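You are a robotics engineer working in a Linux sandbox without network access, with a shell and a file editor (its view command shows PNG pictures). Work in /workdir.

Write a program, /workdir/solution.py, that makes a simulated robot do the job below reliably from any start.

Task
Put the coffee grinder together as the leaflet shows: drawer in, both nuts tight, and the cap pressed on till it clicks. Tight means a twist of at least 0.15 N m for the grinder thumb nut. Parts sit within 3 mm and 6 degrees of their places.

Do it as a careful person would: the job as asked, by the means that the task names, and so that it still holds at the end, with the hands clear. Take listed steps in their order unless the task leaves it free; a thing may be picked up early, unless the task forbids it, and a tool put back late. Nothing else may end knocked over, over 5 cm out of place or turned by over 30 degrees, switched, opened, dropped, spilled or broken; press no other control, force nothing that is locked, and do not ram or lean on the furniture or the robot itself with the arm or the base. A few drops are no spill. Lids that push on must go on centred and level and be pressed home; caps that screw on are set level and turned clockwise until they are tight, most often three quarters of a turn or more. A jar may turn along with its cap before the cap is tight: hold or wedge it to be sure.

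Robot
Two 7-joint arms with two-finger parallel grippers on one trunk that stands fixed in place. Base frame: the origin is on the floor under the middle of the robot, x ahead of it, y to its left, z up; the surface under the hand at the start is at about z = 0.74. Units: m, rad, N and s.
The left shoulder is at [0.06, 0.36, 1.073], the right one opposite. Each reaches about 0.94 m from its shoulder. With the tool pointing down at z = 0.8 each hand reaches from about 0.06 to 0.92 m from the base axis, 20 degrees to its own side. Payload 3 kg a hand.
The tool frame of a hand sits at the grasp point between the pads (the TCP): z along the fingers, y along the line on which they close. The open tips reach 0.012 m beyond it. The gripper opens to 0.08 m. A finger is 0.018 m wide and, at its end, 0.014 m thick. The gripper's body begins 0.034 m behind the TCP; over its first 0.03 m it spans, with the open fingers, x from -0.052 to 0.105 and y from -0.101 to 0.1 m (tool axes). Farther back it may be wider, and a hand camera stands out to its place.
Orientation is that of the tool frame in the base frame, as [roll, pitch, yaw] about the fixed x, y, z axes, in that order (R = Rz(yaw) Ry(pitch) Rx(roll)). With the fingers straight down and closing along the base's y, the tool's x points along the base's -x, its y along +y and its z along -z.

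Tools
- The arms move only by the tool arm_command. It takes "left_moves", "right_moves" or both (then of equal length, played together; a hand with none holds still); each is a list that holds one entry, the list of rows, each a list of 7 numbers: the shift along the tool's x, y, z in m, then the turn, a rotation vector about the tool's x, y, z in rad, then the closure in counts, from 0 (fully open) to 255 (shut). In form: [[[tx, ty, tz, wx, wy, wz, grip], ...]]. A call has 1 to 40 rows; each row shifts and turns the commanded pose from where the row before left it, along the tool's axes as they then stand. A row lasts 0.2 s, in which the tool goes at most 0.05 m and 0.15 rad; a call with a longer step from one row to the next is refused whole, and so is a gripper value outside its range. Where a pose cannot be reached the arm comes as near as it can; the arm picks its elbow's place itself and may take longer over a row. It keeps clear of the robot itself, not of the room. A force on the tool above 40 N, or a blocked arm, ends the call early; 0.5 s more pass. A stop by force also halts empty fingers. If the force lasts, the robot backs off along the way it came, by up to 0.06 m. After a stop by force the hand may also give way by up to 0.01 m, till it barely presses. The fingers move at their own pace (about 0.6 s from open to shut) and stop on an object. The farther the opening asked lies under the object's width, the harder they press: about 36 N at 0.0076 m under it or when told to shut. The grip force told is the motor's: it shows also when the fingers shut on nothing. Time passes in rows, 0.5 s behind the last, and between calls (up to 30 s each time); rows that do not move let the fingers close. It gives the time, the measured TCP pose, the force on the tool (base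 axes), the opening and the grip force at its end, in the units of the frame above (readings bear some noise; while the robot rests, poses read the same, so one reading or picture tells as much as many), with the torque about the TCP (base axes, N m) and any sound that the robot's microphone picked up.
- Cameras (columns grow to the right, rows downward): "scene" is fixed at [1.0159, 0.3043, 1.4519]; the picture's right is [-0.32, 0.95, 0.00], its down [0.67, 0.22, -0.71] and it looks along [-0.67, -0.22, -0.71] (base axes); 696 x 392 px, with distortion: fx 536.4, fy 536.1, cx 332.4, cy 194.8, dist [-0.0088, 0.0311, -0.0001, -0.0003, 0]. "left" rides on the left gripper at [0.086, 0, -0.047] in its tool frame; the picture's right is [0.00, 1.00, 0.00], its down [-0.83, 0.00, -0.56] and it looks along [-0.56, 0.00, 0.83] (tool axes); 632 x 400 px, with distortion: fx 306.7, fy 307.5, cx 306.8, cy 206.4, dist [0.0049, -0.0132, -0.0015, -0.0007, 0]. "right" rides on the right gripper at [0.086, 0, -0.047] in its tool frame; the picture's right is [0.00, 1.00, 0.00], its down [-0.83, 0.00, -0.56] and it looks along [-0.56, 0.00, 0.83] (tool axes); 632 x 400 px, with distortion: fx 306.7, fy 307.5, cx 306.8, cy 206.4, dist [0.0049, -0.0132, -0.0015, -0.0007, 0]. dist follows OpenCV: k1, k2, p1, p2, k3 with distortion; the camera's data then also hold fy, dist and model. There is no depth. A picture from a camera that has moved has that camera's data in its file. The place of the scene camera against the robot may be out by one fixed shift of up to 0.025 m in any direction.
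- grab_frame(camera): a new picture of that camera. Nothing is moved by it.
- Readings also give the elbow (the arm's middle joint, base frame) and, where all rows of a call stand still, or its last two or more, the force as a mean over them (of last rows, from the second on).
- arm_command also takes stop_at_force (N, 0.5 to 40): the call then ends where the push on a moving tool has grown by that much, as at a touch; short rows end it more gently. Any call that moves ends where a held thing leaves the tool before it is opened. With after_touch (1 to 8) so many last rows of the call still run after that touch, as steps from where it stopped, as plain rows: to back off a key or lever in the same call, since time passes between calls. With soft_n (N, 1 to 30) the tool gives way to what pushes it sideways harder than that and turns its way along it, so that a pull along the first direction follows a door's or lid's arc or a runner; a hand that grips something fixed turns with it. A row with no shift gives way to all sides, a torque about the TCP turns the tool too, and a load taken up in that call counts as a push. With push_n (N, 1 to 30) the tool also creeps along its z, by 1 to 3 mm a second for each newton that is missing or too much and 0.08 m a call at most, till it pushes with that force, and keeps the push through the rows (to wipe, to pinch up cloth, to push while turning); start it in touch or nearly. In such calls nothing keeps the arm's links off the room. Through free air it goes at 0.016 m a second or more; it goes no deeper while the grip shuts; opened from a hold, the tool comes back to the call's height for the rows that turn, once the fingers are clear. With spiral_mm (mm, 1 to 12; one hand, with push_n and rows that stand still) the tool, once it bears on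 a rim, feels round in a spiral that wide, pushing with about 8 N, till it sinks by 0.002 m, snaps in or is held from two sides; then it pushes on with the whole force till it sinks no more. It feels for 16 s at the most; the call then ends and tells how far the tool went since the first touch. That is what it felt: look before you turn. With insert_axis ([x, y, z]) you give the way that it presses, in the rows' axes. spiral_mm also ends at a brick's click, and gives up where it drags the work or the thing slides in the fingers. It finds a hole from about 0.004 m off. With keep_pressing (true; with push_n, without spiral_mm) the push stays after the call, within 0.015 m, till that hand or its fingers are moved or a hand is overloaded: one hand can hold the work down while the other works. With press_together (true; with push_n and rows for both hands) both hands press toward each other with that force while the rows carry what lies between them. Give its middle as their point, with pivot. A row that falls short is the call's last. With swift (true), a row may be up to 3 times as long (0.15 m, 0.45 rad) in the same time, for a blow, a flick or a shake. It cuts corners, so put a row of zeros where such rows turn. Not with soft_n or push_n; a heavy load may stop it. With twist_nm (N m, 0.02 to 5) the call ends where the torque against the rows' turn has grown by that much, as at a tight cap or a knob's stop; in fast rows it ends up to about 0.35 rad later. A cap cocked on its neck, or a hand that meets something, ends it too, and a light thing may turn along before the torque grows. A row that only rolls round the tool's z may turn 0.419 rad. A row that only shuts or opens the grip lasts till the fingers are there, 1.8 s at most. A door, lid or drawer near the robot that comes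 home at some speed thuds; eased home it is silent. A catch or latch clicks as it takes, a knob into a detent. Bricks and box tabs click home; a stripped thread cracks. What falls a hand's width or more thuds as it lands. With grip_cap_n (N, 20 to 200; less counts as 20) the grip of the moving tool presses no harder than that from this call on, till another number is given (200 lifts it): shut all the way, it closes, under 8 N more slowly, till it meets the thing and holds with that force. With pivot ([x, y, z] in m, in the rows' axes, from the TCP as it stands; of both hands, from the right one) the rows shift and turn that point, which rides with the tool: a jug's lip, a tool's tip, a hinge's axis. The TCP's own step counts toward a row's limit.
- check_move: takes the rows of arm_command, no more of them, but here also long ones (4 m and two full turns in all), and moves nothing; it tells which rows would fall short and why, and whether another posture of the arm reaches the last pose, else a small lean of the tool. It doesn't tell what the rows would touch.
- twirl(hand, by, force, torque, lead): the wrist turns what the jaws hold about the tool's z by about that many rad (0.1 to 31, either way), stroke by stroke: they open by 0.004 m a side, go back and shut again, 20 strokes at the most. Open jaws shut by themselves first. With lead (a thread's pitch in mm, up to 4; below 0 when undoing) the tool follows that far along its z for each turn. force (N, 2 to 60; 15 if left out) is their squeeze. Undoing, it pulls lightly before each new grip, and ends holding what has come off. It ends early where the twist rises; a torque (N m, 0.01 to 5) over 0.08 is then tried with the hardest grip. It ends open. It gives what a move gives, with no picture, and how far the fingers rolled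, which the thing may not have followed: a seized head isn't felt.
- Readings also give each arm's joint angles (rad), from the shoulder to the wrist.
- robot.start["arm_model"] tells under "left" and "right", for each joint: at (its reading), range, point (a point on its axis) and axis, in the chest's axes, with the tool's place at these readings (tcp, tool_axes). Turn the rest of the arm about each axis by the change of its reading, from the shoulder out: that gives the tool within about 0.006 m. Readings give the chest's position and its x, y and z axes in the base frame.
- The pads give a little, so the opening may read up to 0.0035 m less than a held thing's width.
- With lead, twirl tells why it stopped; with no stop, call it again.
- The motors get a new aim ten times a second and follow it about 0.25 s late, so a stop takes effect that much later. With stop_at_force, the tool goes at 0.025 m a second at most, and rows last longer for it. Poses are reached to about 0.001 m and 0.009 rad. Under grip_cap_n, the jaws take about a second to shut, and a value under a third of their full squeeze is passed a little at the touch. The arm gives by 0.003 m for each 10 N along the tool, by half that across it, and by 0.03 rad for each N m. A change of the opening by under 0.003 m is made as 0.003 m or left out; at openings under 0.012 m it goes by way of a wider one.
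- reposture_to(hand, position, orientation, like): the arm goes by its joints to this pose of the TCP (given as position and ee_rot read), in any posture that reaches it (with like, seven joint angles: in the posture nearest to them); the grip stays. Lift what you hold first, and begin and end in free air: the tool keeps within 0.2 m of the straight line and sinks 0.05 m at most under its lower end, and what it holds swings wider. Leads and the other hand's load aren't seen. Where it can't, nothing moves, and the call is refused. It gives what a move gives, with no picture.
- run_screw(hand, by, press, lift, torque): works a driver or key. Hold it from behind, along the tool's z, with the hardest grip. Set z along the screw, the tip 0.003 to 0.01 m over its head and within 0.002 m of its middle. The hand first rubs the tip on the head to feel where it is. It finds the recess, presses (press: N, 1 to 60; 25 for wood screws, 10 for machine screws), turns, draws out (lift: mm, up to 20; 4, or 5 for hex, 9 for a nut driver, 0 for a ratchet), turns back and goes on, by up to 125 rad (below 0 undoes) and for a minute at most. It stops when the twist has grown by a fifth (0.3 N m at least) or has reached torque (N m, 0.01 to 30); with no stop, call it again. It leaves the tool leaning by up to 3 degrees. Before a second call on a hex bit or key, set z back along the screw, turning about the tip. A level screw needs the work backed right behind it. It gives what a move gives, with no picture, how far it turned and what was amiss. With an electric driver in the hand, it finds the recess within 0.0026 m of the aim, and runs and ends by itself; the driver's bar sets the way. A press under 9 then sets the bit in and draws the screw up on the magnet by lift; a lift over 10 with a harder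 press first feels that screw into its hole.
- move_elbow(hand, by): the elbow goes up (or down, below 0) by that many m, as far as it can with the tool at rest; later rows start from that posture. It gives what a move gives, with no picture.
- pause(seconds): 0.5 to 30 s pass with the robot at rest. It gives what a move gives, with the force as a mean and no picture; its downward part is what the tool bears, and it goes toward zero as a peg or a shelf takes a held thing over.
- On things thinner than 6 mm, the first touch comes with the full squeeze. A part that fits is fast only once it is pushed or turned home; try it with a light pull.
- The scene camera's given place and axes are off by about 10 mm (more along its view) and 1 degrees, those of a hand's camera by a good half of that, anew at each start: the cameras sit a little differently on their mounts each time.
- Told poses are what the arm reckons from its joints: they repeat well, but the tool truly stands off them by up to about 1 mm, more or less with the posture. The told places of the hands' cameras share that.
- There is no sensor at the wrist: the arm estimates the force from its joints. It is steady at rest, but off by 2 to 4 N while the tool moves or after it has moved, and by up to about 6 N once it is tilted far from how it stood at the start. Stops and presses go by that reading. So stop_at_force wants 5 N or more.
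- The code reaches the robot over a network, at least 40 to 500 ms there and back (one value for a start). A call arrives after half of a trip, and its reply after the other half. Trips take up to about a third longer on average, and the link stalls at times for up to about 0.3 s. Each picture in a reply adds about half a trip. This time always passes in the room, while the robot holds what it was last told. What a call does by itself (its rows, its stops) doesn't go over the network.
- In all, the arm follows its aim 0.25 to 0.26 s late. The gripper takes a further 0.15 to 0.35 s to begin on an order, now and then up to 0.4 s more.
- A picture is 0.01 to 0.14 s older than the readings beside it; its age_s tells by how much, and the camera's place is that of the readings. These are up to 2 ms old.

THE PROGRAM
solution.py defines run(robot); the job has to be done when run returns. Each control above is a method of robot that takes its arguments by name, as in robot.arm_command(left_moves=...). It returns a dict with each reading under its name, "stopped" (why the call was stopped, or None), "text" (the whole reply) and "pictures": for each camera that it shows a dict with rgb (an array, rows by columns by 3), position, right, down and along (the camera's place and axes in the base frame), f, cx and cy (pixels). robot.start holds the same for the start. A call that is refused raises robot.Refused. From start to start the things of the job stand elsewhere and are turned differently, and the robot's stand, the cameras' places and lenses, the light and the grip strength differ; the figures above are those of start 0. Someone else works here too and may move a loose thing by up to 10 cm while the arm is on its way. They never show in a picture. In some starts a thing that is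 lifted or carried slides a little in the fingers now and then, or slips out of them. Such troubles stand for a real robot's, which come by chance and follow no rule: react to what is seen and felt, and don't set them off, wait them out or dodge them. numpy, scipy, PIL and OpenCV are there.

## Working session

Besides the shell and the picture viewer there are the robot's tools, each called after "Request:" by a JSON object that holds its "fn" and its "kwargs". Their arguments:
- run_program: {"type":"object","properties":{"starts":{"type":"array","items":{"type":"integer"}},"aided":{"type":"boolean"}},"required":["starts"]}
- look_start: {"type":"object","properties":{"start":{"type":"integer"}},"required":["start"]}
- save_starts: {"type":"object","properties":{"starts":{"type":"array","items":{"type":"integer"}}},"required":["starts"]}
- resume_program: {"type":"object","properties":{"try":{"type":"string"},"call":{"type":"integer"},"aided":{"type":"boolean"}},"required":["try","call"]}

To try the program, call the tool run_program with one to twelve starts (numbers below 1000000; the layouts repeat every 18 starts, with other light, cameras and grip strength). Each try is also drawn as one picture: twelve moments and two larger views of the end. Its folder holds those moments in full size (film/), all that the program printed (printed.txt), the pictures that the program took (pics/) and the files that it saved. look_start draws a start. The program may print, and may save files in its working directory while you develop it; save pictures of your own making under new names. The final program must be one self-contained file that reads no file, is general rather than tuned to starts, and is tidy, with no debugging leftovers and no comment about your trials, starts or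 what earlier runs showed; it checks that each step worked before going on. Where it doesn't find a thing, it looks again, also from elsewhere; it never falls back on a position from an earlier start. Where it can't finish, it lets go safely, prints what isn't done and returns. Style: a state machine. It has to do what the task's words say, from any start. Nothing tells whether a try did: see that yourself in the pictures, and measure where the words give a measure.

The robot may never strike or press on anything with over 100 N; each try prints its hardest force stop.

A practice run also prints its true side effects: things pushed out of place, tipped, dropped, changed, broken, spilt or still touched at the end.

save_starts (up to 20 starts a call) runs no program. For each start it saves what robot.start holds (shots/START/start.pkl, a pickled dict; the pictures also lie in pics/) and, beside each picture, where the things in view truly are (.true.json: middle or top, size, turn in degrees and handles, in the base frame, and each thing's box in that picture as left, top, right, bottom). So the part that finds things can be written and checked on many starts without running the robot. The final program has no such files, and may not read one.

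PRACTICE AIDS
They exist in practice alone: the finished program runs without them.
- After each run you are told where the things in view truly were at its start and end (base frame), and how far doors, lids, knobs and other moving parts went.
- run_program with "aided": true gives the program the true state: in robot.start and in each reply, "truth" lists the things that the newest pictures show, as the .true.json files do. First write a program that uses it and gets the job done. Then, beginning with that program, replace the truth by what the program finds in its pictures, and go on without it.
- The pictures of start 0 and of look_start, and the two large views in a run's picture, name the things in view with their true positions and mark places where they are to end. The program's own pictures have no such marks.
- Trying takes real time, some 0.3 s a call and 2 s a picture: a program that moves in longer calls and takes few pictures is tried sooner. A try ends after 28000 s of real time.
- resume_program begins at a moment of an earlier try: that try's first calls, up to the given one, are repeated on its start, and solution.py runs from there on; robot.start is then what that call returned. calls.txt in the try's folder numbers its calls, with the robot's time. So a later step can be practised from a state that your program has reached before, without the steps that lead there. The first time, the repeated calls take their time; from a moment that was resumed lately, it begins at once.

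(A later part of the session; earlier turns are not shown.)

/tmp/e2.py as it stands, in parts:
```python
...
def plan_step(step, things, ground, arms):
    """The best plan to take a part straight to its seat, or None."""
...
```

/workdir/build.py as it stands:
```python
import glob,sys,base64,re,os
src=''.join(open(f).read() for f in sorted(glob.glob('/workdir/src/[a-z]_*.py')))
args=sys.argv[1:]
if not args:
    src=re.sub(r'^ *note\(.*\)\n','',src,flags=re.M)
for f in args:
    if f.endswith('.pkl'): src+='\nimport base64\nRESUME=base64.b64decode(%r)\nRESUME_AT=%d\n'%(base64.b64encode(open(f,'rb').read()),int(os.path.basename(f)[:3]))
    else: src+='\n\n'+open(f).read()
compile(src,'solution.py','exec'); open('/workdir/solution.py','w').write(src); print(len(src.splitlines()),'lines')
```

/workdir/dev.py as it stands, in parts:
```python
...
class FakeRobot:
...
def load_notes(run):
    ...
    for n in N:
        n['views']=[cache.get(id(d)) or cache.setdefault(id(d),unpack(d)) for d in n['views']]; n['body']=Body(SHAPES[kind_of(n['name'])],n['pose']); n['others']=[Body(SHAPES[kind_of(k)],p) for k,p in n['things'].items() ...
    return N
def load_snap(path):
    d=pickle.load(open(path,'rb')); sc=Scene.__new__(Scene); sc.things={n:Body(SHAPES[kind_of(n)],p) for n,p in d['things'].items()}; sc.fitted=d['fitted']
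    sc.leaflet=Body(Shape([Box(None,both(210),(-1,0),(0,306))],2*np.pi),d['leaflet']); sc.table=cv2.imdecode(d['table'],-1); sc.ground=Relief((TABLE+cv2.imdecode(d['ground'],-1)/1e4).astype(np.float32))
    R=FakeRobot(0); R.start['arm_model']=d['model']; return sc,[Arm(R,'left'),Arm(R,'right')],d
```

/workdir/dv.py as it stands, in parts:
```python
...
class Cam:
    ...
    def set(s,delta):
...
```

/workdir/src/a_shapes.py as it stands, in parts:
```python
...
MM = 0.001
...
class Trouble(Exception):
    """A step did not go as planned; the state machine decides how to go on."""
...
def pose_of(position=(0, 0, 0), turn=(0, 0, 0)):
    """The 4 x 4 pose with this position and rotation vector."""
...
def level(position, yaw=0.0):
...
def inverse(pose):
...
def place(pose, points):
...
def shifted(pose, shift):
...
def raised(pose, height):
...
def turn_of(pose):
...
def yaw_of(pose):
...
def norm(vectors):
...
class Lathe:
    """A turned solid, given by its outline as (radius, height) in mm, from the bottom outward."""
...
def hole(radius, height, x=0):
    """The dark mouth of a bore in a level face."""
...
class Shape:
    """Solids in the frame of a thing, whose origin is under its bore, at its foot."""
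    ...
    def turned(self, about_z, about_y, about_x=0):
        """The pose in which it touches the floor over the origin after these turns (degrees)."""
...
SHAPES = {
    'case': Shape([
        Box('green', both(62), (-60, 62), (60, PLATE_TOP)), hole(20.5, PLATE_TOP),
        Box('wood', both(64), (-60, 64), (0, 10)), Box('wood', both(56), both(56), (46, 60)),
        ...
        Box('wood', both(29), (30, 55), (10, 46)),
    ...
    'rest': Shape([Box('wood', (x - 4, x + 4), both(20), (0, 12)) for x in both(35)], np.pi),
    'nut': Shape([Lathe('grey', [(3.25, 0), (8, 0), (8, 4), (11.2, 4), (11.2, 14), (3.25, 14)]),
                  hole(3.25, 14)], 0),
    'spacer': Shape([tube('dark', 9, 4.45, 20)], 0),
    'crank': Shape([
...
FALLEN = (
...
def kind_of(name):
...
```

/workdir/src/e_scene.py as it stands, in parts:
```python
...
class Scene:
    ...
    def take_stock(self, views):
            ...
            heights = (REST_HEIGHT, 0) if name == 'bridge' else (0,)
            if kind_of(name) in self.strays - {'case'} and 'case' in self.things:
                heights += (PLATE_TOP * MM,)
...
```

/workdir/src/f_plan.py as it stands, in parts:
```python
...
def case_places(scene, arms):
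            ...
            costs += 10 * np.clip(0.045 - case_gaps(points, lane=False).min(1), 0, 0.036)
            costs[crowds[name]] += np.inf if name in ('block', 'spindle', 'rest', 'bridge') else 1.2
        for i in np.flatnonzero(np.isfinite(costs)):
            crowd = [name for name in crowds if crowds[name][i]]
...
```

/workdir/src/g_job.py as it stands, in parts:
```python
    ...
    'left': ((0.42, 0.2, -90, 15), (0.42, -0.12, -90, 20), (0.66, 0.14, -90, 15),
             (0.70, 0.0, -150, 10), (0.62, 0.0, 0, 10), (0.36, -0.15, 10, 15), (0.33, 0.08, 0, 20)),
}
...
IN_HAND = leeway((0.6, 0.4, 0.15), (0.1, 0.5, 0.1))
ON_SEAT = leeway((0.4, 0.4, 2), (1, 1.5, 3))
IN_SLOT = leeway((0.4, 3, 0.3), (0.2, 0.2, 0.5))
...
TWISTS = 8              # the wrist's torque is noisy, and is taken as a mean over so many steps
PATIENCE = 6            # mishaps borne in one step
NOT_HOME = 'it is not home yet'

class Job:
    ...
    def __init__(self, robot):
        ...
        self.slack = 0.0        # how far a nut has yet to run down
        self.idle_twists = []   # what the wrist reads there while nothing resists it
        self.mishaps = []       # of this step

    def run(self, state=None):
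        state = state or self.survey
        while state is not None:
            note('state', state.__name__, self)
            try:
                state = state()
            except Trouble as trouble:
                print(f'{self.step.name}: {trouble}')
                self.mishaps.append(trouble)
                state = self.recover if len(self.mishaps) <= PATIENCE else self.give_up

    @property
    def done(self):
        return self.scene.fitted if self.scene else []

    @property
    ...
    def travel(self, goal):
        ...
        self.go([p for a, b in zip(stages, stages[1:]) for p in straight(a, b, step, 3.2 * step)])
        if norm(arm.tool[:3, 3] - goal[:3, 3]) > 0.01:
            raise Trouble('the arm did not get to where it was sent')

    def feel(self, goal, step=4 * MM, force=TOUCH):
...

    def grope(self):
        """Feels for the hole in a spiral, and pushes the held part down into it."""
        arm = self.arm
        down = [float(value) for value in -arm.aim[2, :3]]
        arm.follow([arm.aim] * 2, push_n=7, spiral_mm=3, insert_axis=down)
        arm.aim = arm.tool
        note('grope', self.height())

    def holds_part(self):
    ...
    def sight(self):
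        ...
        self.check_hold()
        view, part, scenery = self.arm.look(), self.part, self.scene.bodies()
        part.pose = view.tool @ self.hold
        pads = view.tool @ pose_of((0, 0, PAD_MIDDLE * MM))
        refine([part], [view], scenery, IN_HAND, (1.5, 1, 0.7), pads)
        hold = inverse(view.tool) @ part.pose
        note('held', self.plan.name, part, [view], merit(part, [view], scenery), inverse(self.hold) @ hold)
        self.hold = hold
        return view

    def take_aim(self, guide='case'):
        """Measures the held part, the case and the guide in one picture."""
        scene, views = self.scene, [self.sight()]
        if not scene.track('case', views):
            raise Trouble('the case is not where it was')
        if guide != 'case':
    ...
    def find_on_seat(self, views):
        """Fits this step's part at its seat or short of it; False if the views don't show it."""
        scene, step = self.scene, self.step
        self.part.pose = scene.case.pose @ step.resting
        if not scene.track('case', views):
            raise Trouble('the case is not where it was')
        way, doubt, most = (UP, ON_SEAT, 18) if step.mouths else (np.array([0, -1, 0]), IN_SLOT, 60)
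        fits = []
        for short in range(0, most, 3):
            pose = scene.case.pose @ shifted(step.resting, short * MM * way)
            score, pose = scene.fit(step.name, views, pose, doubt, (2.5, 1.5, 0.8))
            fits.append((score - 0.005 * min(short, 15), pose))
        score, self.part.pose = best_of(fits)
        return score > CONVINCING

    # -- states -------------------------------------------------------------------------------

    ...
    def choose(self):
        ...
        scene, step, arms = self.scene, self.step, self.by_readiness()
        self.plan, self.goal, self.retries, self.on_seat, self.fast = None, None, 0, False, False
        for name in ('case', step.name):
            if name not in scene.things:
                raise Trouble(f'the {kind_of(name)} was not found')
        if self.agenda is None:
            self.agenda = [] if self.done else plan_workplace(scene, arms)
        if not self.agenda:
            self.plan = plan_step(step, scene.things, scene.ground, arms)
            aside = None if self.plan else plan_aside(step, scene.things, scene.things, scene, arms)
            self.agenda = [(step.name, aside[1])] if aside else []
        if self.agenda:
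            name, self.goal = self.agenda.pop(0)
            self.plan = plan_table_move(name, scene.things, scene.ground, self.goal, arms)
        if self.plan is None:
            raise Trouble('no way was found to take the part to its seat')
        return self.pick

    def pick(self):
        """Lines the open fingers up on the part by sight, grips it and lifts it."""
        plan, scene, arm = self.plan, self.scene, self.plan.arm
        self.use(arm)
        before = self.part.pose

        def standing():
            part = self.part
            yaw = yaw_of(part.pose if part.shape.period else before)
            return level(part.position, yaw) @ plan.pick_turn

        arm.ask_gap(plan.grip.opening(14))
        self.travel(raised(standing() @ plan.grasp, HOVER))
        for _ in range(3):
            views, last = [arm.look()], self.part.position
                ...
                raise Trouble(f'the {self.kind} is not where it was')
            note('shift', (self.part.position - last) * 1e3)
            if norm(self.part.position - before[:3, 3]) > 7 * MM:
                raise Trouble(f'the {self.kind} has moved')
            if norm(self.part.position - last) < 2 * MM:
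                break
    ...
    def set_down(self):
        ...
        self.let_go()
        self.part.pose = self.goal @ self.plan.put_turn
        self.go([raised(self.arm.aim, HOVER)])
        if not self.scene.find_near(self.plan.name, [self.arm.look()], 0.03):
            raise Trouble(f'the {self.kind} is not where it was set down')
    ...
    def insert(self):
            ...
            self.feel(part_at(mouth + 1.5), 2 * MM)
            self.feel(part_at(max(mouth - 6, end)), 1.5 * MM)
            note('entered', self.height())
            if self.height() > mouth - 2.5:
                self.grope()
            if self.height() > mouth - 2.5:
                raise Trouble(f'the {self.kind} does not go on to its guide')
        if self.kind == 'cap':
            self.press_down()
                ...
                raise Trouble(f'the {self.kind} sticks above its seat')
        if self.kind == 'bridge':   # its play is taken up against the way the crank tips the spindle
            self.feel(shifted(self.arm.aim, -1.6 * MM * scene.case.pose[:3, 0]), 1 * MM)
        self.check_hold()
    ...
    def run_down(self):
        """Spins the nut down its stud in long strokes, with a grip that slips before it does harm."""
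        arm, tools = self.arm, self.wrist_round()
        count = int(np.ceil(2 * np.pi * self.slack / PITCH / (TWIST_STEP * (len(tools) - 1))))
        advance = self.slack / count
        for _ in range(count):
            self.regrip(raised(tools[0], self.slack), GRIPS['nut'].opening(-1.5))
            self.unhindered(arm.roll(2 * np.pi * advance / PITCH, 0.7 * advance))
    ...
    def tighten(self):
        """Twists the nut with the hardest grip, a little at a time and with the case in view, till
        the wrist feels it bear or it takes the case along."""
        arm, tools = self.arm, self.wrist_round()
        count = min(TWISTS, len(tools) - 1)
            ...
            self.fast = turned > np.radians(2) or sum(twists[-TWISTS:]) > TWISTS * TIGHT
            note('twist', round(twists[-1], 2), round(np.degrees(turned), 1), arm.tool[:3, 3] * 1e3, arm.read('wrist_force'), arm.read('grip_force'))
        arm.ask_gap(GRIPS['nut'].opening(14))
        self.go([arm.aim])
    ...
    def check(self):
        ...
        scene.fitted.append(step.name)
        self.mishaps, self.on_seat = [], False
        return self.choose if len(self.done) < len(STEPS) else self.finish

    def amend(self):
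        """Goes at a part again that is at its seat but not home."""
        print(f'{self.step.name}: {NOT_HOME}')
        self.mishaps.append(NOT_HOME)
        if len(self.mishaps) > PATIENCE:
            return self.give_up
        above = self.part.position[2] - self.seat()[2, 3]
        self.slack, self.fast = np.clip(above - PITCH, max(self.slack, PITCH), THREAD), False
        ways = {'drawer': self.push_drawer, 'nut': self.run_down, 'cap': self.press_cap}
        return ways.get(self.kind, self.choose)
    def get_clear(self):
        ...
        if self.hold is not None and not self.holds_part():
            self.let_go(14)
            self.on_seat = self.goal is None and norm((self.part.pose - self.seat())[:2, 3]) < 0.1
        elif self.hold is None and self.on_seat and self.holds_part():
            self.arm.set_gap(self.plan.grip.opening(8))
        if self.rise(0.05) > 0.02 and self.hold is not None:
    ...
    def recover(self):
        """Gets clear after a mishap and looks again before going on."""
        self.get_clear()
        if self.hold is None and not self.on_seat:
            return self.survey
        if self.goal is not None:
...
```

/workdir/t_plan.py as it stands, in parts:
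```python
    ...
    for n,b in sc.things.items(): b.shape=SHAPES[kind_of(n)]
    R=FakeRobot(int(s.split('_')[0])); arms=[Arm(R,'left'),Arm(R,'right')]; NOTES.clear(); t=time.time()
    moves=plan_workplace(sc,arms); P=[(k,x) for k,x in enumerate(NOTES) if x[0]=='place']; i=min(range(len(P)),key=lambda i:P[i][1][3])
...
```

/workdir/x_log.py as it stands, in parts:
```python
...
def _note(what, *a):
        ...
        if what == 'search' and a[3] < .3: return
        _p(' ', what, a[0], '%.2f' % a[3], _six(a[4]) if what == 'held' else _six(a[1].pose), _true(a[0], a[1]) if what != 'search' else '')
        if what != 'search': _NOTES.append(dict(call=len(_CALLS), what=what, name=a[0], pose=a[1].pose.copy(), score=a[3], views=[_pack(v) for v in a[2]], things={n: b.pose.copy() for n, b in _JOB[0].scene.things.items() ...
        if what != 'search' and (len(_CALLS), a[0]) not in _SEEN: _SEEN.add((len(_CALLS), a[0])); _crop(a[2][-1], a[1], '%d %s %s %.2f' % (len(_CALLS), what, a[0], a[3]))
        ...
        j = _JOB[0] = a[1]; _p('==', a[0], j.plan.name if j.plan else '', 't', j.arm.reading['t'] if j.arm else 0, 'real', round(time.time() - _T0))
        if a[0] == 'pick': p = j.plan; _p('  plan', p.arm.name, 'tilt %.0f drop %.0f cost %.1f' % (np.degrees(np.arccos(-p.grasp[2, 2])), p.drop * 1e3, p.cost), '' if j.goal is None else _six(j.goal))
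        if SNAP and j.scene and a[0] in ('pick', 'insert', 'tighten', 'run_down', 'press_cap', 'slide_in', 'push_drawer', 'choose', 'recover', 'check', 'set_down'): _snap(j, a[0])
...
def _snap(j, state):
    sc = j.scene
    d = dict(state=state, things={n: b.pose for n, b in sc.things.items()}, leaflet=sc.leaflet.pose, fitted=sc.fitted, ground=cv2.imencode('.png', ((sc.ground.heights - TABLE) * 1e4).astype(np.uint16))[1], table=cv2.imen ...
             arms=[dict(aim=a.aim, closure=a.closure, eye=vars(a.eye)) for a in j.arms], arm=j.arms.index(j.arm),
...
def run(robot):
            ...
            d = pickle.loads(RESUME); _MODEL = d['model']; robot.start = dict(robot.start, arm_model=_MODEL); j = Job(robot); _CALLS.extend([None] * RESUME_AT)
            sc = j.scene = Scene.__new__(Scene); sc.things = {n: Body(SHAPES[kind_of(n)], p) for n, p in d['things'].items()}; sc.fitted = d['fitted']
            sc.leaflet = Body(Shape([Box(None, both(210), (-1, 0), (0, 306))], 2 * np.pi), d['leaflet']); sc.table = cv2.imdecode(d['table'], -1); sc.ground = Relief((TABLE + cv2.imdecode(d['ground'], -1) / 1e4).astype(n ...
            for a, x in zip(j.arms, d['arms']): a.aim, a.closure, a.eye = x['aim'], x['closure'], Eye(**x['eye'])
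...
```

View /workdir/v/a.png

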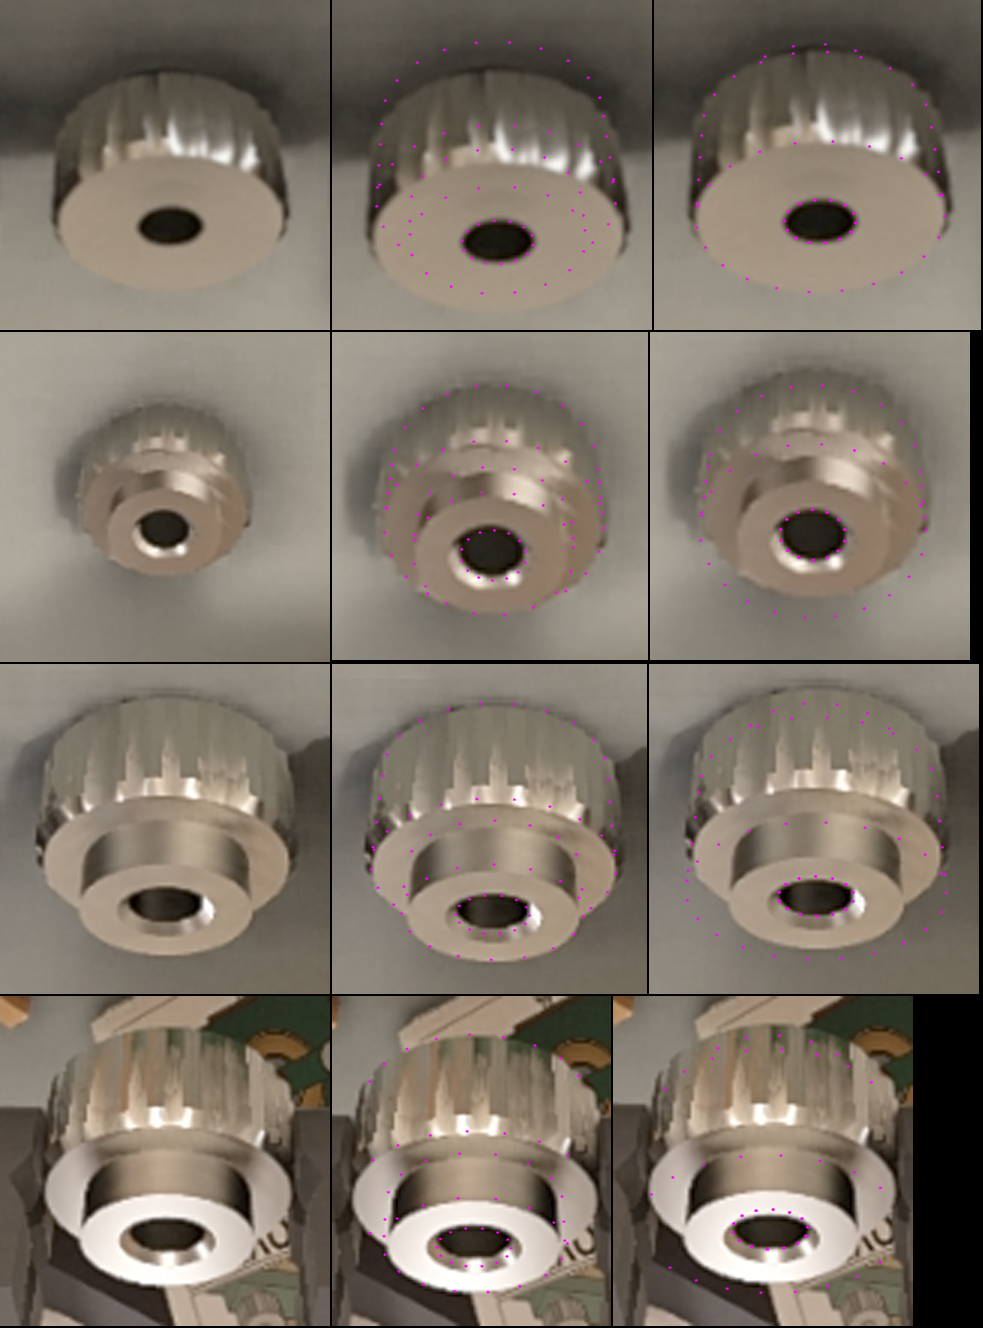

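```bash
cd /workdir && cat > t_nm.py <<'P'
from dev import *
D=[];U=[]
for run in ['019_start52','019_start53','017_start49','017_start51']:
    seen=set()
    for n in load_notes(run):
        if n['name'].startswith('nut') and (n['what']=='held' or n['pose'][2,3]<.76) and n['call'] not in seen:
            seen.add(n['call']); (D if run=='019_start52' and 340<n['call']<360 else U).append(n)
def mk(p):
    rb,hb,zs,rc,dc,rk=p
    return Shape([Lathe('grey',[(rc,0),(rb,0),(rb,hb),(rk,zs),(rk,14),(3.25,14),(3.25,dc)]),hole(3.25,14),hole(3.25,dc)],0)
def sc(sh,n):
    b=Body(sh,n['pose'].copy()); refine([b],n['views'][-1:],[],FLAT,(3,2,1)); return merit(b,n['views'][-1:],[])
def ev(p,full=False):
    up=mk(p); dn=Shape(up.solids,0,up.turned(0,180))
    a=[sc(dn,n) for n in D]; b=[sc(up,n) for n in U[::3]]
    if full: print(np.round(p,2),'down',np.round(a,2),'wrong',np.round([sc(up,n) for n in D],2),'up',np.mean([sc(up,n) for n in U]).round(2),'wrong',np.max([sc(dn,n) for n in U]).round(2))
    return np.mean(a)+.5*np.mean(b)
p=np.array([8,4,4,3.3,.1,11.2]); ev(p,1); p=np.array([7.8,4.3,4.8,4.2,1,11.2]); best=ev(p); ev(p,1)
for st in (.5,.3,.15):
    for _ in range(2):
        for i in range(6):
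            for s in (-1,1):
                q=p.copy(); q[i]+=s*st; e=ev(q)
                if e>best: best,p=e,q
    ev(p,1)
P
OMP_NUM_THREADS=1 python3 t_nm.py
```

```text
[ 8.   4.   4.   3.3  0.1 11.2] down [0.63 0.66 0.57 0.55] wrong [0.51 0.47 0.54 0.51] up 0.8 wrong 0.5
[ 7.8  4.3  4.8  4.2  1.  11.2] down [0.77 0.8  0.77 0.77] wrong [0.52 0.47 0.54 0.51] up 0.74 wrong 0.44
[ 7.8  3.8  3.8  4.2  1.  11.2] down [0.78 0.9  0.89 0.87] wrong [0.51 0.48 0.54 0.51] up 0.8 wrong 0.48
[ 7.8  3.5  3.8  4.2  1.  11.2] down [0.79 0.88 0.9  0.86] wrong [0.51 0.48 0.54 0.51] up 0.8 wrong 0.48
[ 7.8   3.65  3.8   4.2   1.   11.2 ] down [0.79 0.9  0.89 0.87] wrong [0.51 0.48 0.54 0.51] up 0.8 wrong 0.49
```

```bash
cd /workdir && python3 - <<'P'
from sub import sub
sub('a_shapes.py',
'''    'nut': Shape([Lathe('grey', [(3.25, 0), (8, 0), (8, 4), (11.2, 4), (11.2, 14), (3.25, 14)]),
                  hole(3.25, 14)], 0),
''','''    'nut': Shape([Lathe('grey', [(4.2, 0), (7.8, 0), (7.8, 3.8), (11.2, 3.8), (11.2, 14),
                                 (3.25, 14), (3.25, 1)]), hole(3.25, 14), hole(3.25, 1)], 0),
''')
sub('e_scene.py',"self.strays - {'case'} and","self.strays and")
sub('f_plan.py',"""            costs[crowds[name]] += np.inf if name in ('block', 'spindle', 'rest', 'bridge') else 1.2
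""","""            fixed = name in ('block', 'spindle', 'rest', 'bridge') or isinstance(body.shape, Fallen)
            costs[crowds[name]] += np.inf if fixed else 1.2
""")
P
cat > t_sl.py <<'P'
from dev import *
SLID=leeway((0.6,0.4,1),(0.1,2.5,0.1))
def hold_fit(shape,prior,view,scenery,thr=.12,SL=((2.5,0),(5,0),(8,0),(0,6),(0,-6),(0,12),(0,-12),(3,8),(3,-8))):
    pads=view.tool@pose_of((0,0,PAD_MIDDLE*MM)); b=Body(shape,prior.copy()); refine([b],[view],scenery,IN_HAND,(1.5,1,.7),pads); m0=merit(b,[view],scenery); fits=[(m0+thr,b.pose,(0,0))]
    if m0<.75:
        for s,a in SL:
            b=Body(shape,raised(pads@pose_of(turn=(0,np.radians(a),0))@inverse(pads)@prior,-s*MM)); refine([b],[view],scenery,SLID,(2.5,1.5,1,.7),pads); fits.append((merit(b,[view],scenery),b.pose,(s,a)))
    return m0,best_of(fits),max([f[0] for f in fits[1:]],default=0)
import collections
R=collections.defaultdict(list)
for run in sys.argv[1:]:
    last=None
    for n in load_notes(run):
        if n['what']!='held' or n['name']==last or (run=='019_start52' and n['name']=='nut 2'): continue
        last=n['name']; v=n['views'][0]; pads=v.tool@pose_of((0,0,PAD_MIDDLE*MM)); o=[]
        for s,a in ((0,0),(2,0),(4,0),(7,0),(0,5),(0,-10),(3,5)):
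            prior=pads@pose_of(turn=(0,np.radians(-a),0))@inverse(pads)@raised(n['pose'],s*MM)
            m0,(m,p,h),alt=hold_fit(n['body'].shape,prior,v,n['others']); d=p[:3,3]-n['pose'][:3,3]; t=np.degrees(norm(turn_of(inverse(p)@n['pose'])))
            o.append('%.2f/%.2f %.1f %+.0f %2.0f'%(m0,alt,norm(d[:2])*1e3,d[2]*1e3,t))
        print('%-7s'%n['name'],' | '.join(o),flush=True)
P
(OMP_NUM_THREADS=1 python3 t_sl.py 019_start52 > v/o1.txt &  OMP_NUM_THREADS=1 python3 t_sl.py 019_start53 > v/o2.txt; wait); cat v/o1.txt v/o2.txt
```

```text
drawer  0.90/0.00 0.0 +0  0 | 0.47/0.90 0.0 +0  0 | 0.30/0.90 0.0 +0  0 | 0.22/0.90 0.0 +0  0 | 0.60/0.90 0.0 -0  0 | 0.32/0.90 0.0 -0  0 | 0.51/0.90 0.0 +0  0
ring    0.81/0.00 0.1 -0  0 | 0.46/0.81 0.2 -0  0 | 0.22/0.81 0.2 -0  0 | 0.20/0.81 0.2 -0  0 | 0.70/0.81 0.9 -0  2 | 0.36/0.81 0.2 -0  0 | 0.28/0.81 0.2 -0  0
spindle 0.73/0.75 0.0 -0  0 | 0.68/0.76 0.7 +2  0 | 0.61/0.76 2.2 -3  1 | 0.64/0.76 0.2 +7  0 | 0.73/0.76 4.1 +0  4 | 0.45/0.77 0.5 -1  0 | 0.41/0.75 3.9 -0  3
hopper  0.95/0.00 0.1 +0  0 | 0.84/0.00 0.6 +2  1 | 0.39/0.95 0.1 +0  0 | 0.29/0.96 0.3 +1  0 | 0.54/0.95 0.1 +0  0 | 0.31/0.95 0.0 +0  0 | 0.51/0.95 0.2 +1  0
bridge  0.78/0.00 0.0 -0  0 | 0.73/0.78 0.4 +1  2 | 0.37/0.78 0.2 +0  1 | 0.39/0.78 0.2 +0  1 | 0.56/0.78 0.0 +0  0 | 0.30/0.78 0.0 +0  0 | 0.65/0.79 0.3 +1  2
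nut 1   0.89/0.00 0.1 +0  0 | 0.10/0.89 0.2 +0  0 | 0.16/0.89 0.3 +0  0 | 0.26/0.89 0.4 +0  0 | 0.66/0.89 0.1 +0  1 | 0.42/0.89 0.2 +0  0 | 0.23/0.89 0.1 +0  0
spacer  0.90/0.00 0.1 +0  0 | 0.78/0.00 1.8 +2  1 | 0.11/0.90 0.5 +1  1 | 0.16/0.90 0.1 +0  0 | 0.63/0.91 0.0 +0  1 | 0.44/0.90 0.3 +0  0 | 0.37/0.90 0.3 +1  1
crank   0.78/0.00 0.1 +0  0 | 0.14/0.79 0.1 +0  0 | 0.19/0.79 0.1 +0  0 | 0.15/0.79 0.1 +0  0 | 0.45/0.79 0.1 +0  0 | 0.31/0.79 0.1 +0  0 | 0.15/0.79 0.2 +0  0
cap     0.52/0.58 0.0 +0  0 | 0.00/0.58 1.2 +0  8 | 0.00/0.53 0.7 +0  8 | 0.00/0.53 0.4 +0  0 | 0.57/0.58 0.8 +0  5 | 0.28/0.60 1.8 -1 16 | 0.01/0.58 0.9 -0  5
case    0.78/0.00 0.1 -0  0 | 0.59/0.78 0.1 -0  0 | 0.36/0.79 0.1 -0  0 | 0.36/0.79 0.1 -0  0 | 0.25/0.79 0.1 -0  0 | 0.19/0.78 0.1 -0  0 | 0.36/0.70 0.1 +0  0
drawer  0.85/0.00 0.0 +0  0 | 0.50/0.85 0.0 +0  0 | 0.22/0.85 0.0 +0  0 | 0.33/0.85 0.0 +0  0 | 0.62/0.85 0.0 +0  0 | 0.27/0.85 0.0 +0  0 | 0.46/0.85 0.0 +0  0
ring    0.77/0.00 0.0 -0  0 | 0.38/0.76 0.1 -0  0 | 0.17/0.77 0.0 -0  0 | 0.14/0.77 0.0 -0  0 | 0.48/0.77 0.0 -0  0 | 0.35/0.77 0.1 -0  0 | 0.23/0.76 0.1 -0  0
spindle 0.80/0.00 0.0 +0  0 | 0.90/0.00 1.0 +2  0 | 0.84/0.00 1.9 +4  1 | 0.50/0.90 0.5 +1  0 | 0.36/0.89 0.4 +1  0 | 0.32/0.88 0.4 +1  0 | 0.35/0.90 0.5 +1  0
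hopper  0.89/0.00 0.1 +0  0 | 0.84/0.00 0.2 +1  1 | 0.56/0.92 0.1 +0  0 | 0.44/0.92 0.1 +0  0 | 0.53/0.91 0.1 +1  0 | 0.44/0.91 0.1 +1  0 | 0.46/0.91 0.0 +1  0
bridge  0.71/0.71 0.0 +0  0 | 0.54/0.71 0.2 +1  1 | 0.54/0.71 0.1 +1  0 | 0.36/0.71 0.1 +1  0 | 0.64/0.72 0.5 +0  5 | 0.30/0.72 0.2 +0  1 | 0.53/0.72 0.1 +0  1
nut 1   0.84/0.00 0.0 +0  0 | 0.74/0.84 2.0 +2  0 | 0.09/0.84 0.0 -0  0 | 0.15/0.84 0.0 -0  0 | 0.68/0.84 0.3 -0  0 | 0.47/0.84 0.0 +0  0 | 0.14/0.84 0.1 -0  0
nut 2   0.60/0.61 0.0 -0  0 | 0.10/0.62 0.1 -0  0 | 0.10/0.61 0.0 +0  0 | 0.29/0.61 0.1 +0  0 | 0.49/0.61 0.4 -0  0 | 0.33/0.61 0.2 -0  0 | 0.10/0.62 0.2 +0  1
spacer  0.90/0.00 0.0 +0  0 | 0.16/0.90 0.1 +0  0 | 0.09/0.90 0.0 -0  0 | 0.00/0.90 0.0 -0  0 | 0.58/0.90 0.2 -0  1 | 0.46/0.90 0.1 -0  1 | 0.10/0.90 0.1 -0  1
crank   0.63/0.63 0.0 -0  0 | 0.21/0.64 0.1 -0  0 | 0.28/0.63 0.1 -0  0 | 0.30/0.63 0.1 -0  0 | 0.48/0.63 0.0 -0  0 | 0.31/0.63 0.0 -0  0 | 0.31/0.63 0.1 -0  0
cap     0.53/0.50 0.0 +0  0 | 0.00/0.53 0.1 -0  0 | 0.00/0.53 0.2 -0  0 | 0.00/0.53 0.2 -0  0 | 0.49/0.56 0.8 +0  5 | 0.41/0.49 1.9 +0 10 | 0.00/0.55 0.3 +0  2
```

```bash
cd /workdir && python3 - <<'P'
from sub import sub
sub('g_job.py',
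'''             (0.70, 0.0, -150, 10), (0.62''','''             (0.66, 0.02, -150, 10), (0.62''',
'''ON_SEAT = leeway(''','''SLID = leeway((0.6, 0.4, 1), (0.1, 2, 0.1))
# Ways in which a part may have slid in the fingers: down (mm), and round between them (degrees).
SLIDES = ((2.5, 0), (5, 0), (8, 0), (0, 6), (0, -6), (0, 12), (0, -12), (3, 8), (3, -8))
ON_SEAT = leeway(''',
'''PATIENCE = 6            # mishaps borne in one step
''','''CORNER = 0.15 * MM      # the jaws part by more than this as they slip over a corner of the knurl
PATIENCE = 9            # mishaps borne in one step
''',
'''            except Trouble as trouble:
                print(f'{self.step.name}: {trouble}')
                self.mishaps.append(trouble)
                state = self.recover if len(self.mishaps) <= PATIENCE else self.give_up
''','''            except Trouble as trouble:
                state = self.setback(str(trouble), self.recover)

    def setback(self, reason, remedy):
        """Tells of a mishap, and returns the state that deals with it as long as patience lasts."""
        print(f'{self.step.name}: {reason}')
        self.mishaps.append(reason)
        return remedy if len(self.mishaps) <= PATIENCE else self.give_up
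''',
'''        if norm(arm.tool[:3, 3] - goal[:3, 3]) > 0.01:
            raise Trouble('the arm did not get to where it was sent')
''','',
'''    def grope(self):
        """Feels for the hole in a spiral, and pushes the held part down into it."""
        arm = self.arm
        down = [float(value) for value in -arm.aim[2, :3]]
        arm.follow([arm.aim] * 2, push_n=7, spiral_mm=3, insert_axis=down)
        arm.aim = arm.tool
        note('grope', self.height())
''','''    def enter(self, goal, mouth, guide):
        """Takes the held part down to the goal, past the mouth of its guide. If it stands on the
        rim, it is pushed a little harder, and then feels for the hole in a spiral."""
        arm, scene = self.arm, self.scene
        for force in (TOUCH, 1.5 * TOUCH):
            self.feel(goal, 1.5 * MM, force)
            note('entered', self.height())
            if self.height() < mouth - 2.5:
                return
        down = [float(value) for value in -arm.aim[2, :3]]
        arm.follow([arm.aim] * 2, push_n=7, spiral_mm=3, insert_axis=down)
        arm.aim = arm.tool
        note('grope', self.height())
        if self.height() > mouth - 2.5:
            raise Trouble(f'the {self.kind} does not go on to its guide')
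        dragged = (arm.tool @ self.hold - self.seat(guide))[:3, 3] * [1, 1, 0]
        if norm(dragged) > 2 * MM and not scene.track('case', [arm.look()]):
            scene.move('case', shifted(scene.case.pose, dragged))
        self.take_aim()
''',
'''        view, part, scenery = self.arm.look(), self.part, self.scene.bodies()
        part.pose = view.tool @ self.hold
        pads = view.tool @ pose_of((0, 0, PAD_MIDDLE * MM))
        refine([part], [view], scenery, IN_HAND, (1.5, 1, 0.7), pads)
        hold = inverse(view.tool) @ part.pose
''','''        view, part, scenery = self.arm.look(), self.part, self.scene.bodies()
        pads = view.tool @ pose_of((0, 0, PAD_MIDDLE * MM))
        in_pads = inverse(pads) @ view.tool @ self.hold
        part.pose = pads @ in_pads
        refine([part], [view], scenery, IN_HAND, (1.5, 1, 0.7), pads)
        fits = [(merit(part, [view], scenery), part.pose)]
        for sunk, swung in SLIDES if fits[0][0] < 0.85 else ():
            part.pose = raised(pads @ pose_of(turn=(0, np.radians(swung), 0)) @ in_pads, -sunk * MM)
            refine([part], [view], scenery, SLID, (2.5, 1.5, 1, 0.7), pads)
            swung = norm(turn_of(inverse(pads @ in_pads) @ part.pose))
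            fits.append((merit(part, [view], scenery) - 0.06 - 0.7 * swung, part.pose))
        _, part.pose = best_of(fits)
        hold = inverse(view.tool) @ part.pose
''',
'''        self.plan, self.goal, self.retries, self.on_seat, self.fast = None, None, 0, False, False
        for name in ('case', step.name):
            if name not in scene.things:
                raise Trouble(f'the {kind_of(name)} was not found')
        if self.agenda is None:
            self.agenda = [] if self.done else plan_workplace(scene, arms)
        if not self.agenda:
            self.plan = plan_step(step, scene.things, scene.ground, arms)
            aside = None if self.plan else plan_aside(step, scene.things, scene.things, scene, arms)
            self.agenda = [(step.name, aside[1])] if aside else []
        if self.agenda:
            name, self.goal = self.agenda.pop(0)
            self.plan = plan_table_move(name, scene.things, scene.ground, self.goal, arms)
        if self.plan is None:
            raise Trouble('no way was found to take the part to its seat')
        return self.pick
''','''        self.plan, self.goal, self.retries, self.on_seat, self.fast = None, None, 0, False, False
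        if 'case' not in scene.things:
            raise Trouble('the case was not found')
        if step.name not in scene.things:
            scene.strays.add(kind_of(step.name))
            raise Trouble('it was not found')
        if self.agenda is None:
            self.agenda = [] if self.done else plan_workplace(scene, arms)
        foreseen = bool(self.agenda)
        if foreseen:
            name, self.goal = self.agenda.pop(0)
            self.plan = plan_table_move(name, scene.things, scene.ground, self.goal, arms)
        else:
            self.plan, self.goal = plan_next(step, scene, arms)
        if self.plan is None:
            raise Trouble('no way was found to take it to its seat')
        if self.goal is None or foreseen:
            return self.pick
        return self.setback('it has to be set right on the table first', self.pick)
''',
'''        before = self.part.pose

''','''        before, shape = self.part.pose, self.part.shape

''',
'''            note('shift', (self.part.position - last) * 1e3)
''','''            note('shift', (self.part.position - last) * 1e3)
            if self.part.shape is not shape:
                return self.setback(f'the {self.kind} lies otherwise than it seemed', self.choose)
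''',
'''        self.part.pose = self.goal @ self.plan.put_turn
        self.go([raised(self.arm.aim, HOVER)])
''','''        part = self.part
        part.pose = self.goal @ self.plan.put_turn
        if part.pose[2, 2] < 0.9:       # it had fallen, and has been tipped back
            pose = part.pose @ part.shape.lie
            part.shape, part.pose = SHAPES[self.kind], level((*pose[:2, 3], TABLE), yaw_of(pose))
        self.go([raised(self.arm.aim, HOVER)])
''',
'''            self.feel(part_at(max(mouth - 6, end)), 1.5 * MM)
            note('entered', self.height())
            if self.height() > mouth - 2.5:
                self.grope()
            if self.height() > mouth - 2.5:
                raise Trouble(f'the {self.kind} does not go on to its guide')
''','''            self.enter(part_at(max(mouth - 6, end)), mouth, guide)
''',
'''        if self.kind == 'bridge':   # its play is taken up against the way the crank tips the spindle
''','''        if self.kind == 'bridge':   # its play is taken up against the crank's pull on the spindle
''',
'''        """Spins the nut down its stud in long strokes, with a grip that slips before it does harm."""
''','''        """Spins the nut down its stud in long strokes, with a grip that slips before it harms."""
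''',
'''        advance = self.slack / count
''','''        advance = self.slack / max(count, 1)
''',
'''GRIPS['nut'].opening(-1.5))''','''GRIPS['nut'].opening(-3))''',
'''        """Twists the nut with the hardest grip, a little at a time and with the case in view, till
        the wrist feels it bear or it takes the case along."""
''','''        """Twists the nut with the hardest grip, a little at a time and with the case in view, till
        the wrist feels it bear, it takes the case along, or the knurl forces the jaws apart."""
''',
'''        twists = []
        while not self.fast and len(twists) < 3 * TWISTS:
            if len(twists) % count == 0:
                self.regrip(start, 0)
            self.unhindered(arm.roll(TWIST_STEP))
            self.check_hold()
            twists.append(arm.read('moment')[2] - np.mean(self.idle_twists))
            turned = self.case_turned()
            self.fast = turned > np.radians(2) or sum(twists[-TWISTS:]) > TWISTS * TIGHT
''','''        twists, corners = [], 0
        while not self.fast and len(twists) < 4 * TWISTS:
            if len(twists) % count == 0:
                self.regrip(start, 0)
            gap = arm.gap
            self.unhindered(arm.roll(TWIST_STEP))
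            self.check_hold()
            twists.append(arm.read('moment')[2] - np.mean(self.idle_twists))
            corners += arm.gap > gap + CORNER
            turned = self.case_turned()
            self.fast = (sum(twists[-TWISTS:]) > TWISTS * TIGHT or turned > np.radians(2)
                         or corners >= 3)
''',
'''arm.tool[:3, 3] * 1e3, arm.read('wrist_force'), arm.read('grip_force'))
        arm.ask_gap''','''corners, round(arm.gap * 1e3, 1), arm.read('grip_force'))
        arm.ask_gap''',
'''        scene, step = self.scene, self.step
        if not self.find_on_seat([self.arm.look()]):
            if not self.find_on_seat(self.look_at(self.part.middle, 0.24)):
                self.on_seat = False
                raise Trouble(f'the {self.kind} is not at its seat')
        off = inverse(scene.case.pose @ step.resting) @ self.part.pose
        note('check', step.name, self.fast, off)
        turn = np.degrees(turn_of(off))
        seated = (norm(off[:3, 3]) < 2.8 * MM and norm(turn[:2]) < 6
                  and (abs(turn[2]) < 4 or not self.part.shape.period))
        unproven = self.kind in ('nut', 'cap') and not self.fast
        if not seated or unproven and self.mishaps.count(NOT_HOME) < 2:
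            return self.amend
''','''        scene, step, views = self.scene, self.step, [self.arm.look()]
        if not (self.find_on_seat(views) and self.seated()):
            views += self.look_at(place(self.seat(), self.part.shape.middle), 0.24)
            if not self.find_on_seat(views):
                self.on_seat = False
                scene.strays.add(self.kind)
                raise Trouble('it is not at its seat')
        unproven = self.kind in ('nut', 'cap') and not self.fast
        if not self.seated() or unproven and self.mishaps.count(NOT_HOME) < 2:
            return self.setback(NOT_HOME, self.amend)
''',
'''        self.mishaps, self.on_seat = [], False
''','''        self.mishaps, self.on_seat = [], False
        for arm in self.arms:
            arm.shunned.clear()
''',
'''        print(f'{self.step.name}: {NOT_HOME}')
        self.mishaps.append(NOT_HOME)
        if len(self.mishaps) > PATIENCE:
            return self.give_up
        above = self.part.position[2] - self.seat()[2, 3]
        self.slack, self.fast = np.clip(above - PITCH, max(self.slack, PITCH), THREAD), False
''','''        above = self.part.position[2] - self.seat()[2, 3]
        self.slack, self.fast = np.clip(above - PITCH, max(self.slack, 0), THREAD), False
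''',
'''    # -- states ---''','''    def seated(self):
        """Whether this step's part was last seen as near to its place as it has to be."""
        off = inverse(self.scene.case.pose @ self.step.resting) @ self.part.pose
        note('check', self.step.name, self.fast, off)
        turn = np.degrees(turn_of(off))
        return (norm(off[:3, 3]) < 2.8 * MM and norm(turn[:2]) < 6
                and (abs(turn[2]) < 4 or not self.part.shape.period))

    # -- states ---''',
'''            self.let_go(14)
            self.on_seat = self.goal is None and norm((self.part.pose - self.seat())[:2, 3]) < 0.1
''','''            self.let_go(14)
            self.on_seat = self.goal is None and norm((self.part.pose - self.seat())[:2, 3]) < 0.04
            self.scene.strays |= {self.kind} - {'case'}
''',
'''        self.get_clear()
        if self.hold is None and not self.on_seat:
''','''        self.arm.shunned.append(self.arm.tool)
        self.get_clear()
        if self.hold is None and not self.on_seat:
''')
sub('/workdir/x_log.py',
"leaflet=sc.leaflet.pose, fitted=sc.fitted,","leaflet=sc.leaflet.pose, fitted=sc.fitted, strays=sc.strays, lies={n: FALLEN.index(b.shape) for n, b in sc.things.items() if b.shape in FALLEN},",
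"sc.fitted = d['fitted']\n","sc.fitted = d['fitted']; sc.strays = d.get('strays', set())\n            for n, i in d.get('lies', {}).items(): sc.things[n].shape = FALLEN[i]\n",
"_p(' ', what, a[0], '%.2f' % a[3],","_p(' ', what, a[0] + ('~%d' % FALLEN.index(a[1].shape) if a[1].shape in FALLEN else ''), '%.2f' % a[3],",
"name=a[0], pose=a[1].pose.copy(),","name=a[0], lie=FALLEN.index(a[1].shape) if a[1].shape in FALLEN else None, pose=a[1].pose.copy(),",
"'tilt %.0f drop %.0f cost %.1f' % (np.degrees(np.arccos(-p.grasp[2, 2])),","'tilt %.0f tip %.0f drop %.0f cost %.1f' % (np.degrees(np.arcsin(-p.grasp[2, 0])), np.degrees(np.arccos(min(1, p.put_turn[2, 2]))),")
sub('/workdir/dev.py',"sc.fitted=d['fitted']\n","sc.fitted=d['fitted']; sc.strays=d.get('strays',set())\n    for n,i in d.get('lies',{}).items(): sc.things[n].shape=FALLEN[i]\n",
"n['body']=Body(SHAPES[kind_of(n['name'])],n['pose'])","n['body']=Body(SHAPES[kind_of(n['name'])] if n.get('lie') is None else FALLEN[n['lie']],n['pose'])")
sub('/workdir/t_plan.py',"    R=FakeRobot","    sc.strays=set(); R=FakeRobot")
P
python3 build.py x_log.py; python3 - <<'P'
from dev import *
R=FakeRobot(0)
for a in (Arm(R,'left'),Arm(R,'right')):
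    for x,y,h,t in SURVEY[a.name]:
        T=[]
        for k in range(8):
            p=tool_pose(np.array((x,y,SURVEY_HEIGHT))+place(level((0,0,0),k*np.pi/4),np.array([.025,0,0])),*np.radians([h,t])); T.append(shifted(p,-p[:3,:3]@CAMERA*[1,1,0]))
        T=np.array(T); j,room=a.solve(T); c=link_centres(a,j); print(a.name,x,y,room.min().round(2),j[:,3].min().round(2),norm(c[...,:2]-a.shoulder[:2]*[1,-1]).min().round(2),norm(T[:,:2,3]-a.shoulder[:2]*[1,-1]).min().round(2))
P
(OMP_NUM_THREADS=1 python3 t_plan.py v/p1.png 0 1 2 3 4 5 6 7 8 > v/o1.txt 2>&1 &  OMP_NUM_THREADS=1 python3 t_plan.py v/p2.png 9 10 11 12 13 14 15 16 17 > v/o2.txt 2>&1; wait); cat v/o1.txt v/o2.txt
```

```text
2385 lines
left 0.42 0.2 0.59 2.3 0.48 0.58
left 0.42 -0.12 0.51 1.11 0.26 0.38
left 0.66 0.14 0.71 1.31 0.55 0.71
left 0.66 0.02 1.02 1.62 0.48 0.61
left 0.62 0.0 -1.0 0.39 0.58 0.71
left 0.36 -0.15 0.97 1.57 0.37 0.41
left 0.33 0.08 0.71 2.17 0.49 0.53
right 0.3 -0.24 0.43 2.47 0.59 0.65
right 0.45 0.05 0.7 1.94 0.49 0.54
right 0.55 -0.05 0.91 1.51 0.44 0.57
right 0.76 -0.12 0.87 1.47 0.58 0.75
0 best 21.2 at 1/2 [('case', [510, -52])] dra:l=0.6 rin:l=0.5 spi:l=0.0 hop:l36=5.2 bri:l18=3.3 nut:l=1.0 nut:l=0.9 spa:l30=1.7 cra:l=1.3 cap:l=1.6 2 s
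1 best 31.0 at 2/16 [('cap', [482, 152]), ('case', [566, -40])] dra:l=2.2 rin:l=1.2 spi:l=0.3 hop:l36=5.5 bri:l18=6.1 nut:l=0.8 nut:l=0.8 spa:l=1.2 cra:l=1.3 cap:None 22 s
2 best 26.6 at 0/9 [] dra:None rin:r15=2.3 spi:l=0.0 hop:l36=5.2 bri:l18=6.5 nut:l=1.0 nut:l=0.5 spa:l42=2.0 cra:l20=1.7 cap:l=1.8 13 s
3 best 35.6 at 17/24 [('drawer', [770, -89]), ('cap', [386, -111]), ('case', [590, -16])] dra:None rin:l=0.1 spi:r=0.8 hop:l36=5.7 bri:l18=3.3 nut:l=0.4 nut:r=1.8 spa:l=1.2 cra:l=1.3 cap:None 30 s
4 best 23.1 at 0/3 [] dra:l=0.6 rin:l=0.4 spi:l=0.0 hop:l36=5.2 bri:l18=5.4 nut:l=0.8 nut:None spa:l30=1.7 cra:l=1.3 cap:l=1.8 5 s
5 best 23.1 at 2/3 [('case', [506, -111])] dra:l=0.6 rin:l=1.1 spi:l=0.0 hop:l36=5.5 bri:l18=5.0 nut:l=0.4 nut:r=1.3 spa:l=1.2 cra:l=1.5 cap:l=1.2 3 s
6 best 77.5 at 29/60 [('ring', [530, -136]), ('case', [338, -28])] dra:r=1.5 rin:None spi:l15=0.3 hop:r36=6.3 bri:l18=3.8 nut:l=0.4 nut:None spa:l=1.2 cra:l20=1.8 cap:l=1.2 66 s
7 best 26.2 at 1/9 [('case', [482, -99])] dra:l=1.6 rin:l=1.1 spi:l=0.2 hop:l36=5.2 bri:l18=3.2 nut:l=0.8 nut:l=3.5 spa:l15=1.5 cra:l=1.3 cap:l=1.4 11 s
8 best 33.8 at 2/21 [('ring', [638, 199]), ('case', [506, 8])] dra:l=1.9 rin:None spi:l=0.0 hop:l36=5.2 bri:l=7.2 nut:l=0.4 nut:l=1.1 spa:l15=2.2 cra:l36=1.9 cap:l=1.2 42 s
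9 best 29.7 at 9/14 [('nut 1', [410, -4]), ('case', [590, -16])] dra:l=0.6 rin:l=1.0 spi:l15=0.3 hop:l36=6.5 bri:l18=4.0 nut:None nut:r=2.5 spa:l=1.2 cra:l20=1.7 cap:l=1.2 36 s
10 best 27.6 at 3/11 [('nut 1', [362, -99]), ('case', [662, -4])] dra:l=0.7 rin:l=0.4 spi:l15=0.5 hop:r42=6.4 bri:l18=2.9 nut:None nut:l=0.4 spa:l30=2.1 cra:l=1.2 cap:l=1.2 12 s
11 best 25.0 at 5/6 [('cap', [338, -4]), ('case', [578, -52])] dra:l=0.6 rin:l=0.4 spi:l15=0.3 hop:l36=5.6 bri:l18=2.6 nut:l=0.4 nut:l=0.5 spa:l=1.2 cra:l20=1.6 cap:None 5 s
12 best 22.3 at 1/2 [('case', [542, -4])] dra:l=2.2 rin:r=1.2 spi:l15=0.3 hop:l36=5.3 bri:l18=2.2 nut:l=0.9 nut:l=0.4 spa:l=1.2 cra:l=1.5 cap:l=1.8 2 s
13 best 14.5 at 0/1 [] dra:l=1.1 rin:l=0.4 spi:l30=0.6 hop:l36=5.2 bri:l18=2.3 nut:l=0.4 nut:l=0.4 spa:l15=1.5 cra:l=1.4 cap:l=1.2 1 s
14 best 22.1 at 3/4 [('case', [698, 128])] dra:l=0.7 rin:l=0.6 spi:l=0.0 hop:r36=6.0 bri:l18=2.3 nut:l=1.1 nut:l=0.4 spa:l42=2.3 cra:l36=1.9 cap:l=1.7 5 s
15 best 24.0 at 7/8 [('case', [518, 32])] dra:l15=2.4 rin:r=1.2 spi:l15=0.3 hop:l36=5.3 bri:l=2.6 nut:l=0.8 nut:l=1.7 spa:l=1.4 cra:l20=2.0 cap:l=1.2 15 s
16 best 19.6 at 0/1 [] dra:l=0.7 rin:l=0.9 spi:l=0.0 hop:l42=5.8 bri:l17=6.1 nut:l=0.5 nut:r=1.2 spa:l15=1.5 cra:l=1.2 cap:l=1.6 1 s
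17 best 25.0 at 1/6 [('case', [650, -16])] dra:r=1.4 rin:l=0.4 spi:r=0.8 hop:r36=6.0 bri:l=2.2 nut:l=1.7 nut:l=0.4 spa:l=1.2 cra:l=2.0 cap:r=3.3 5 s
```

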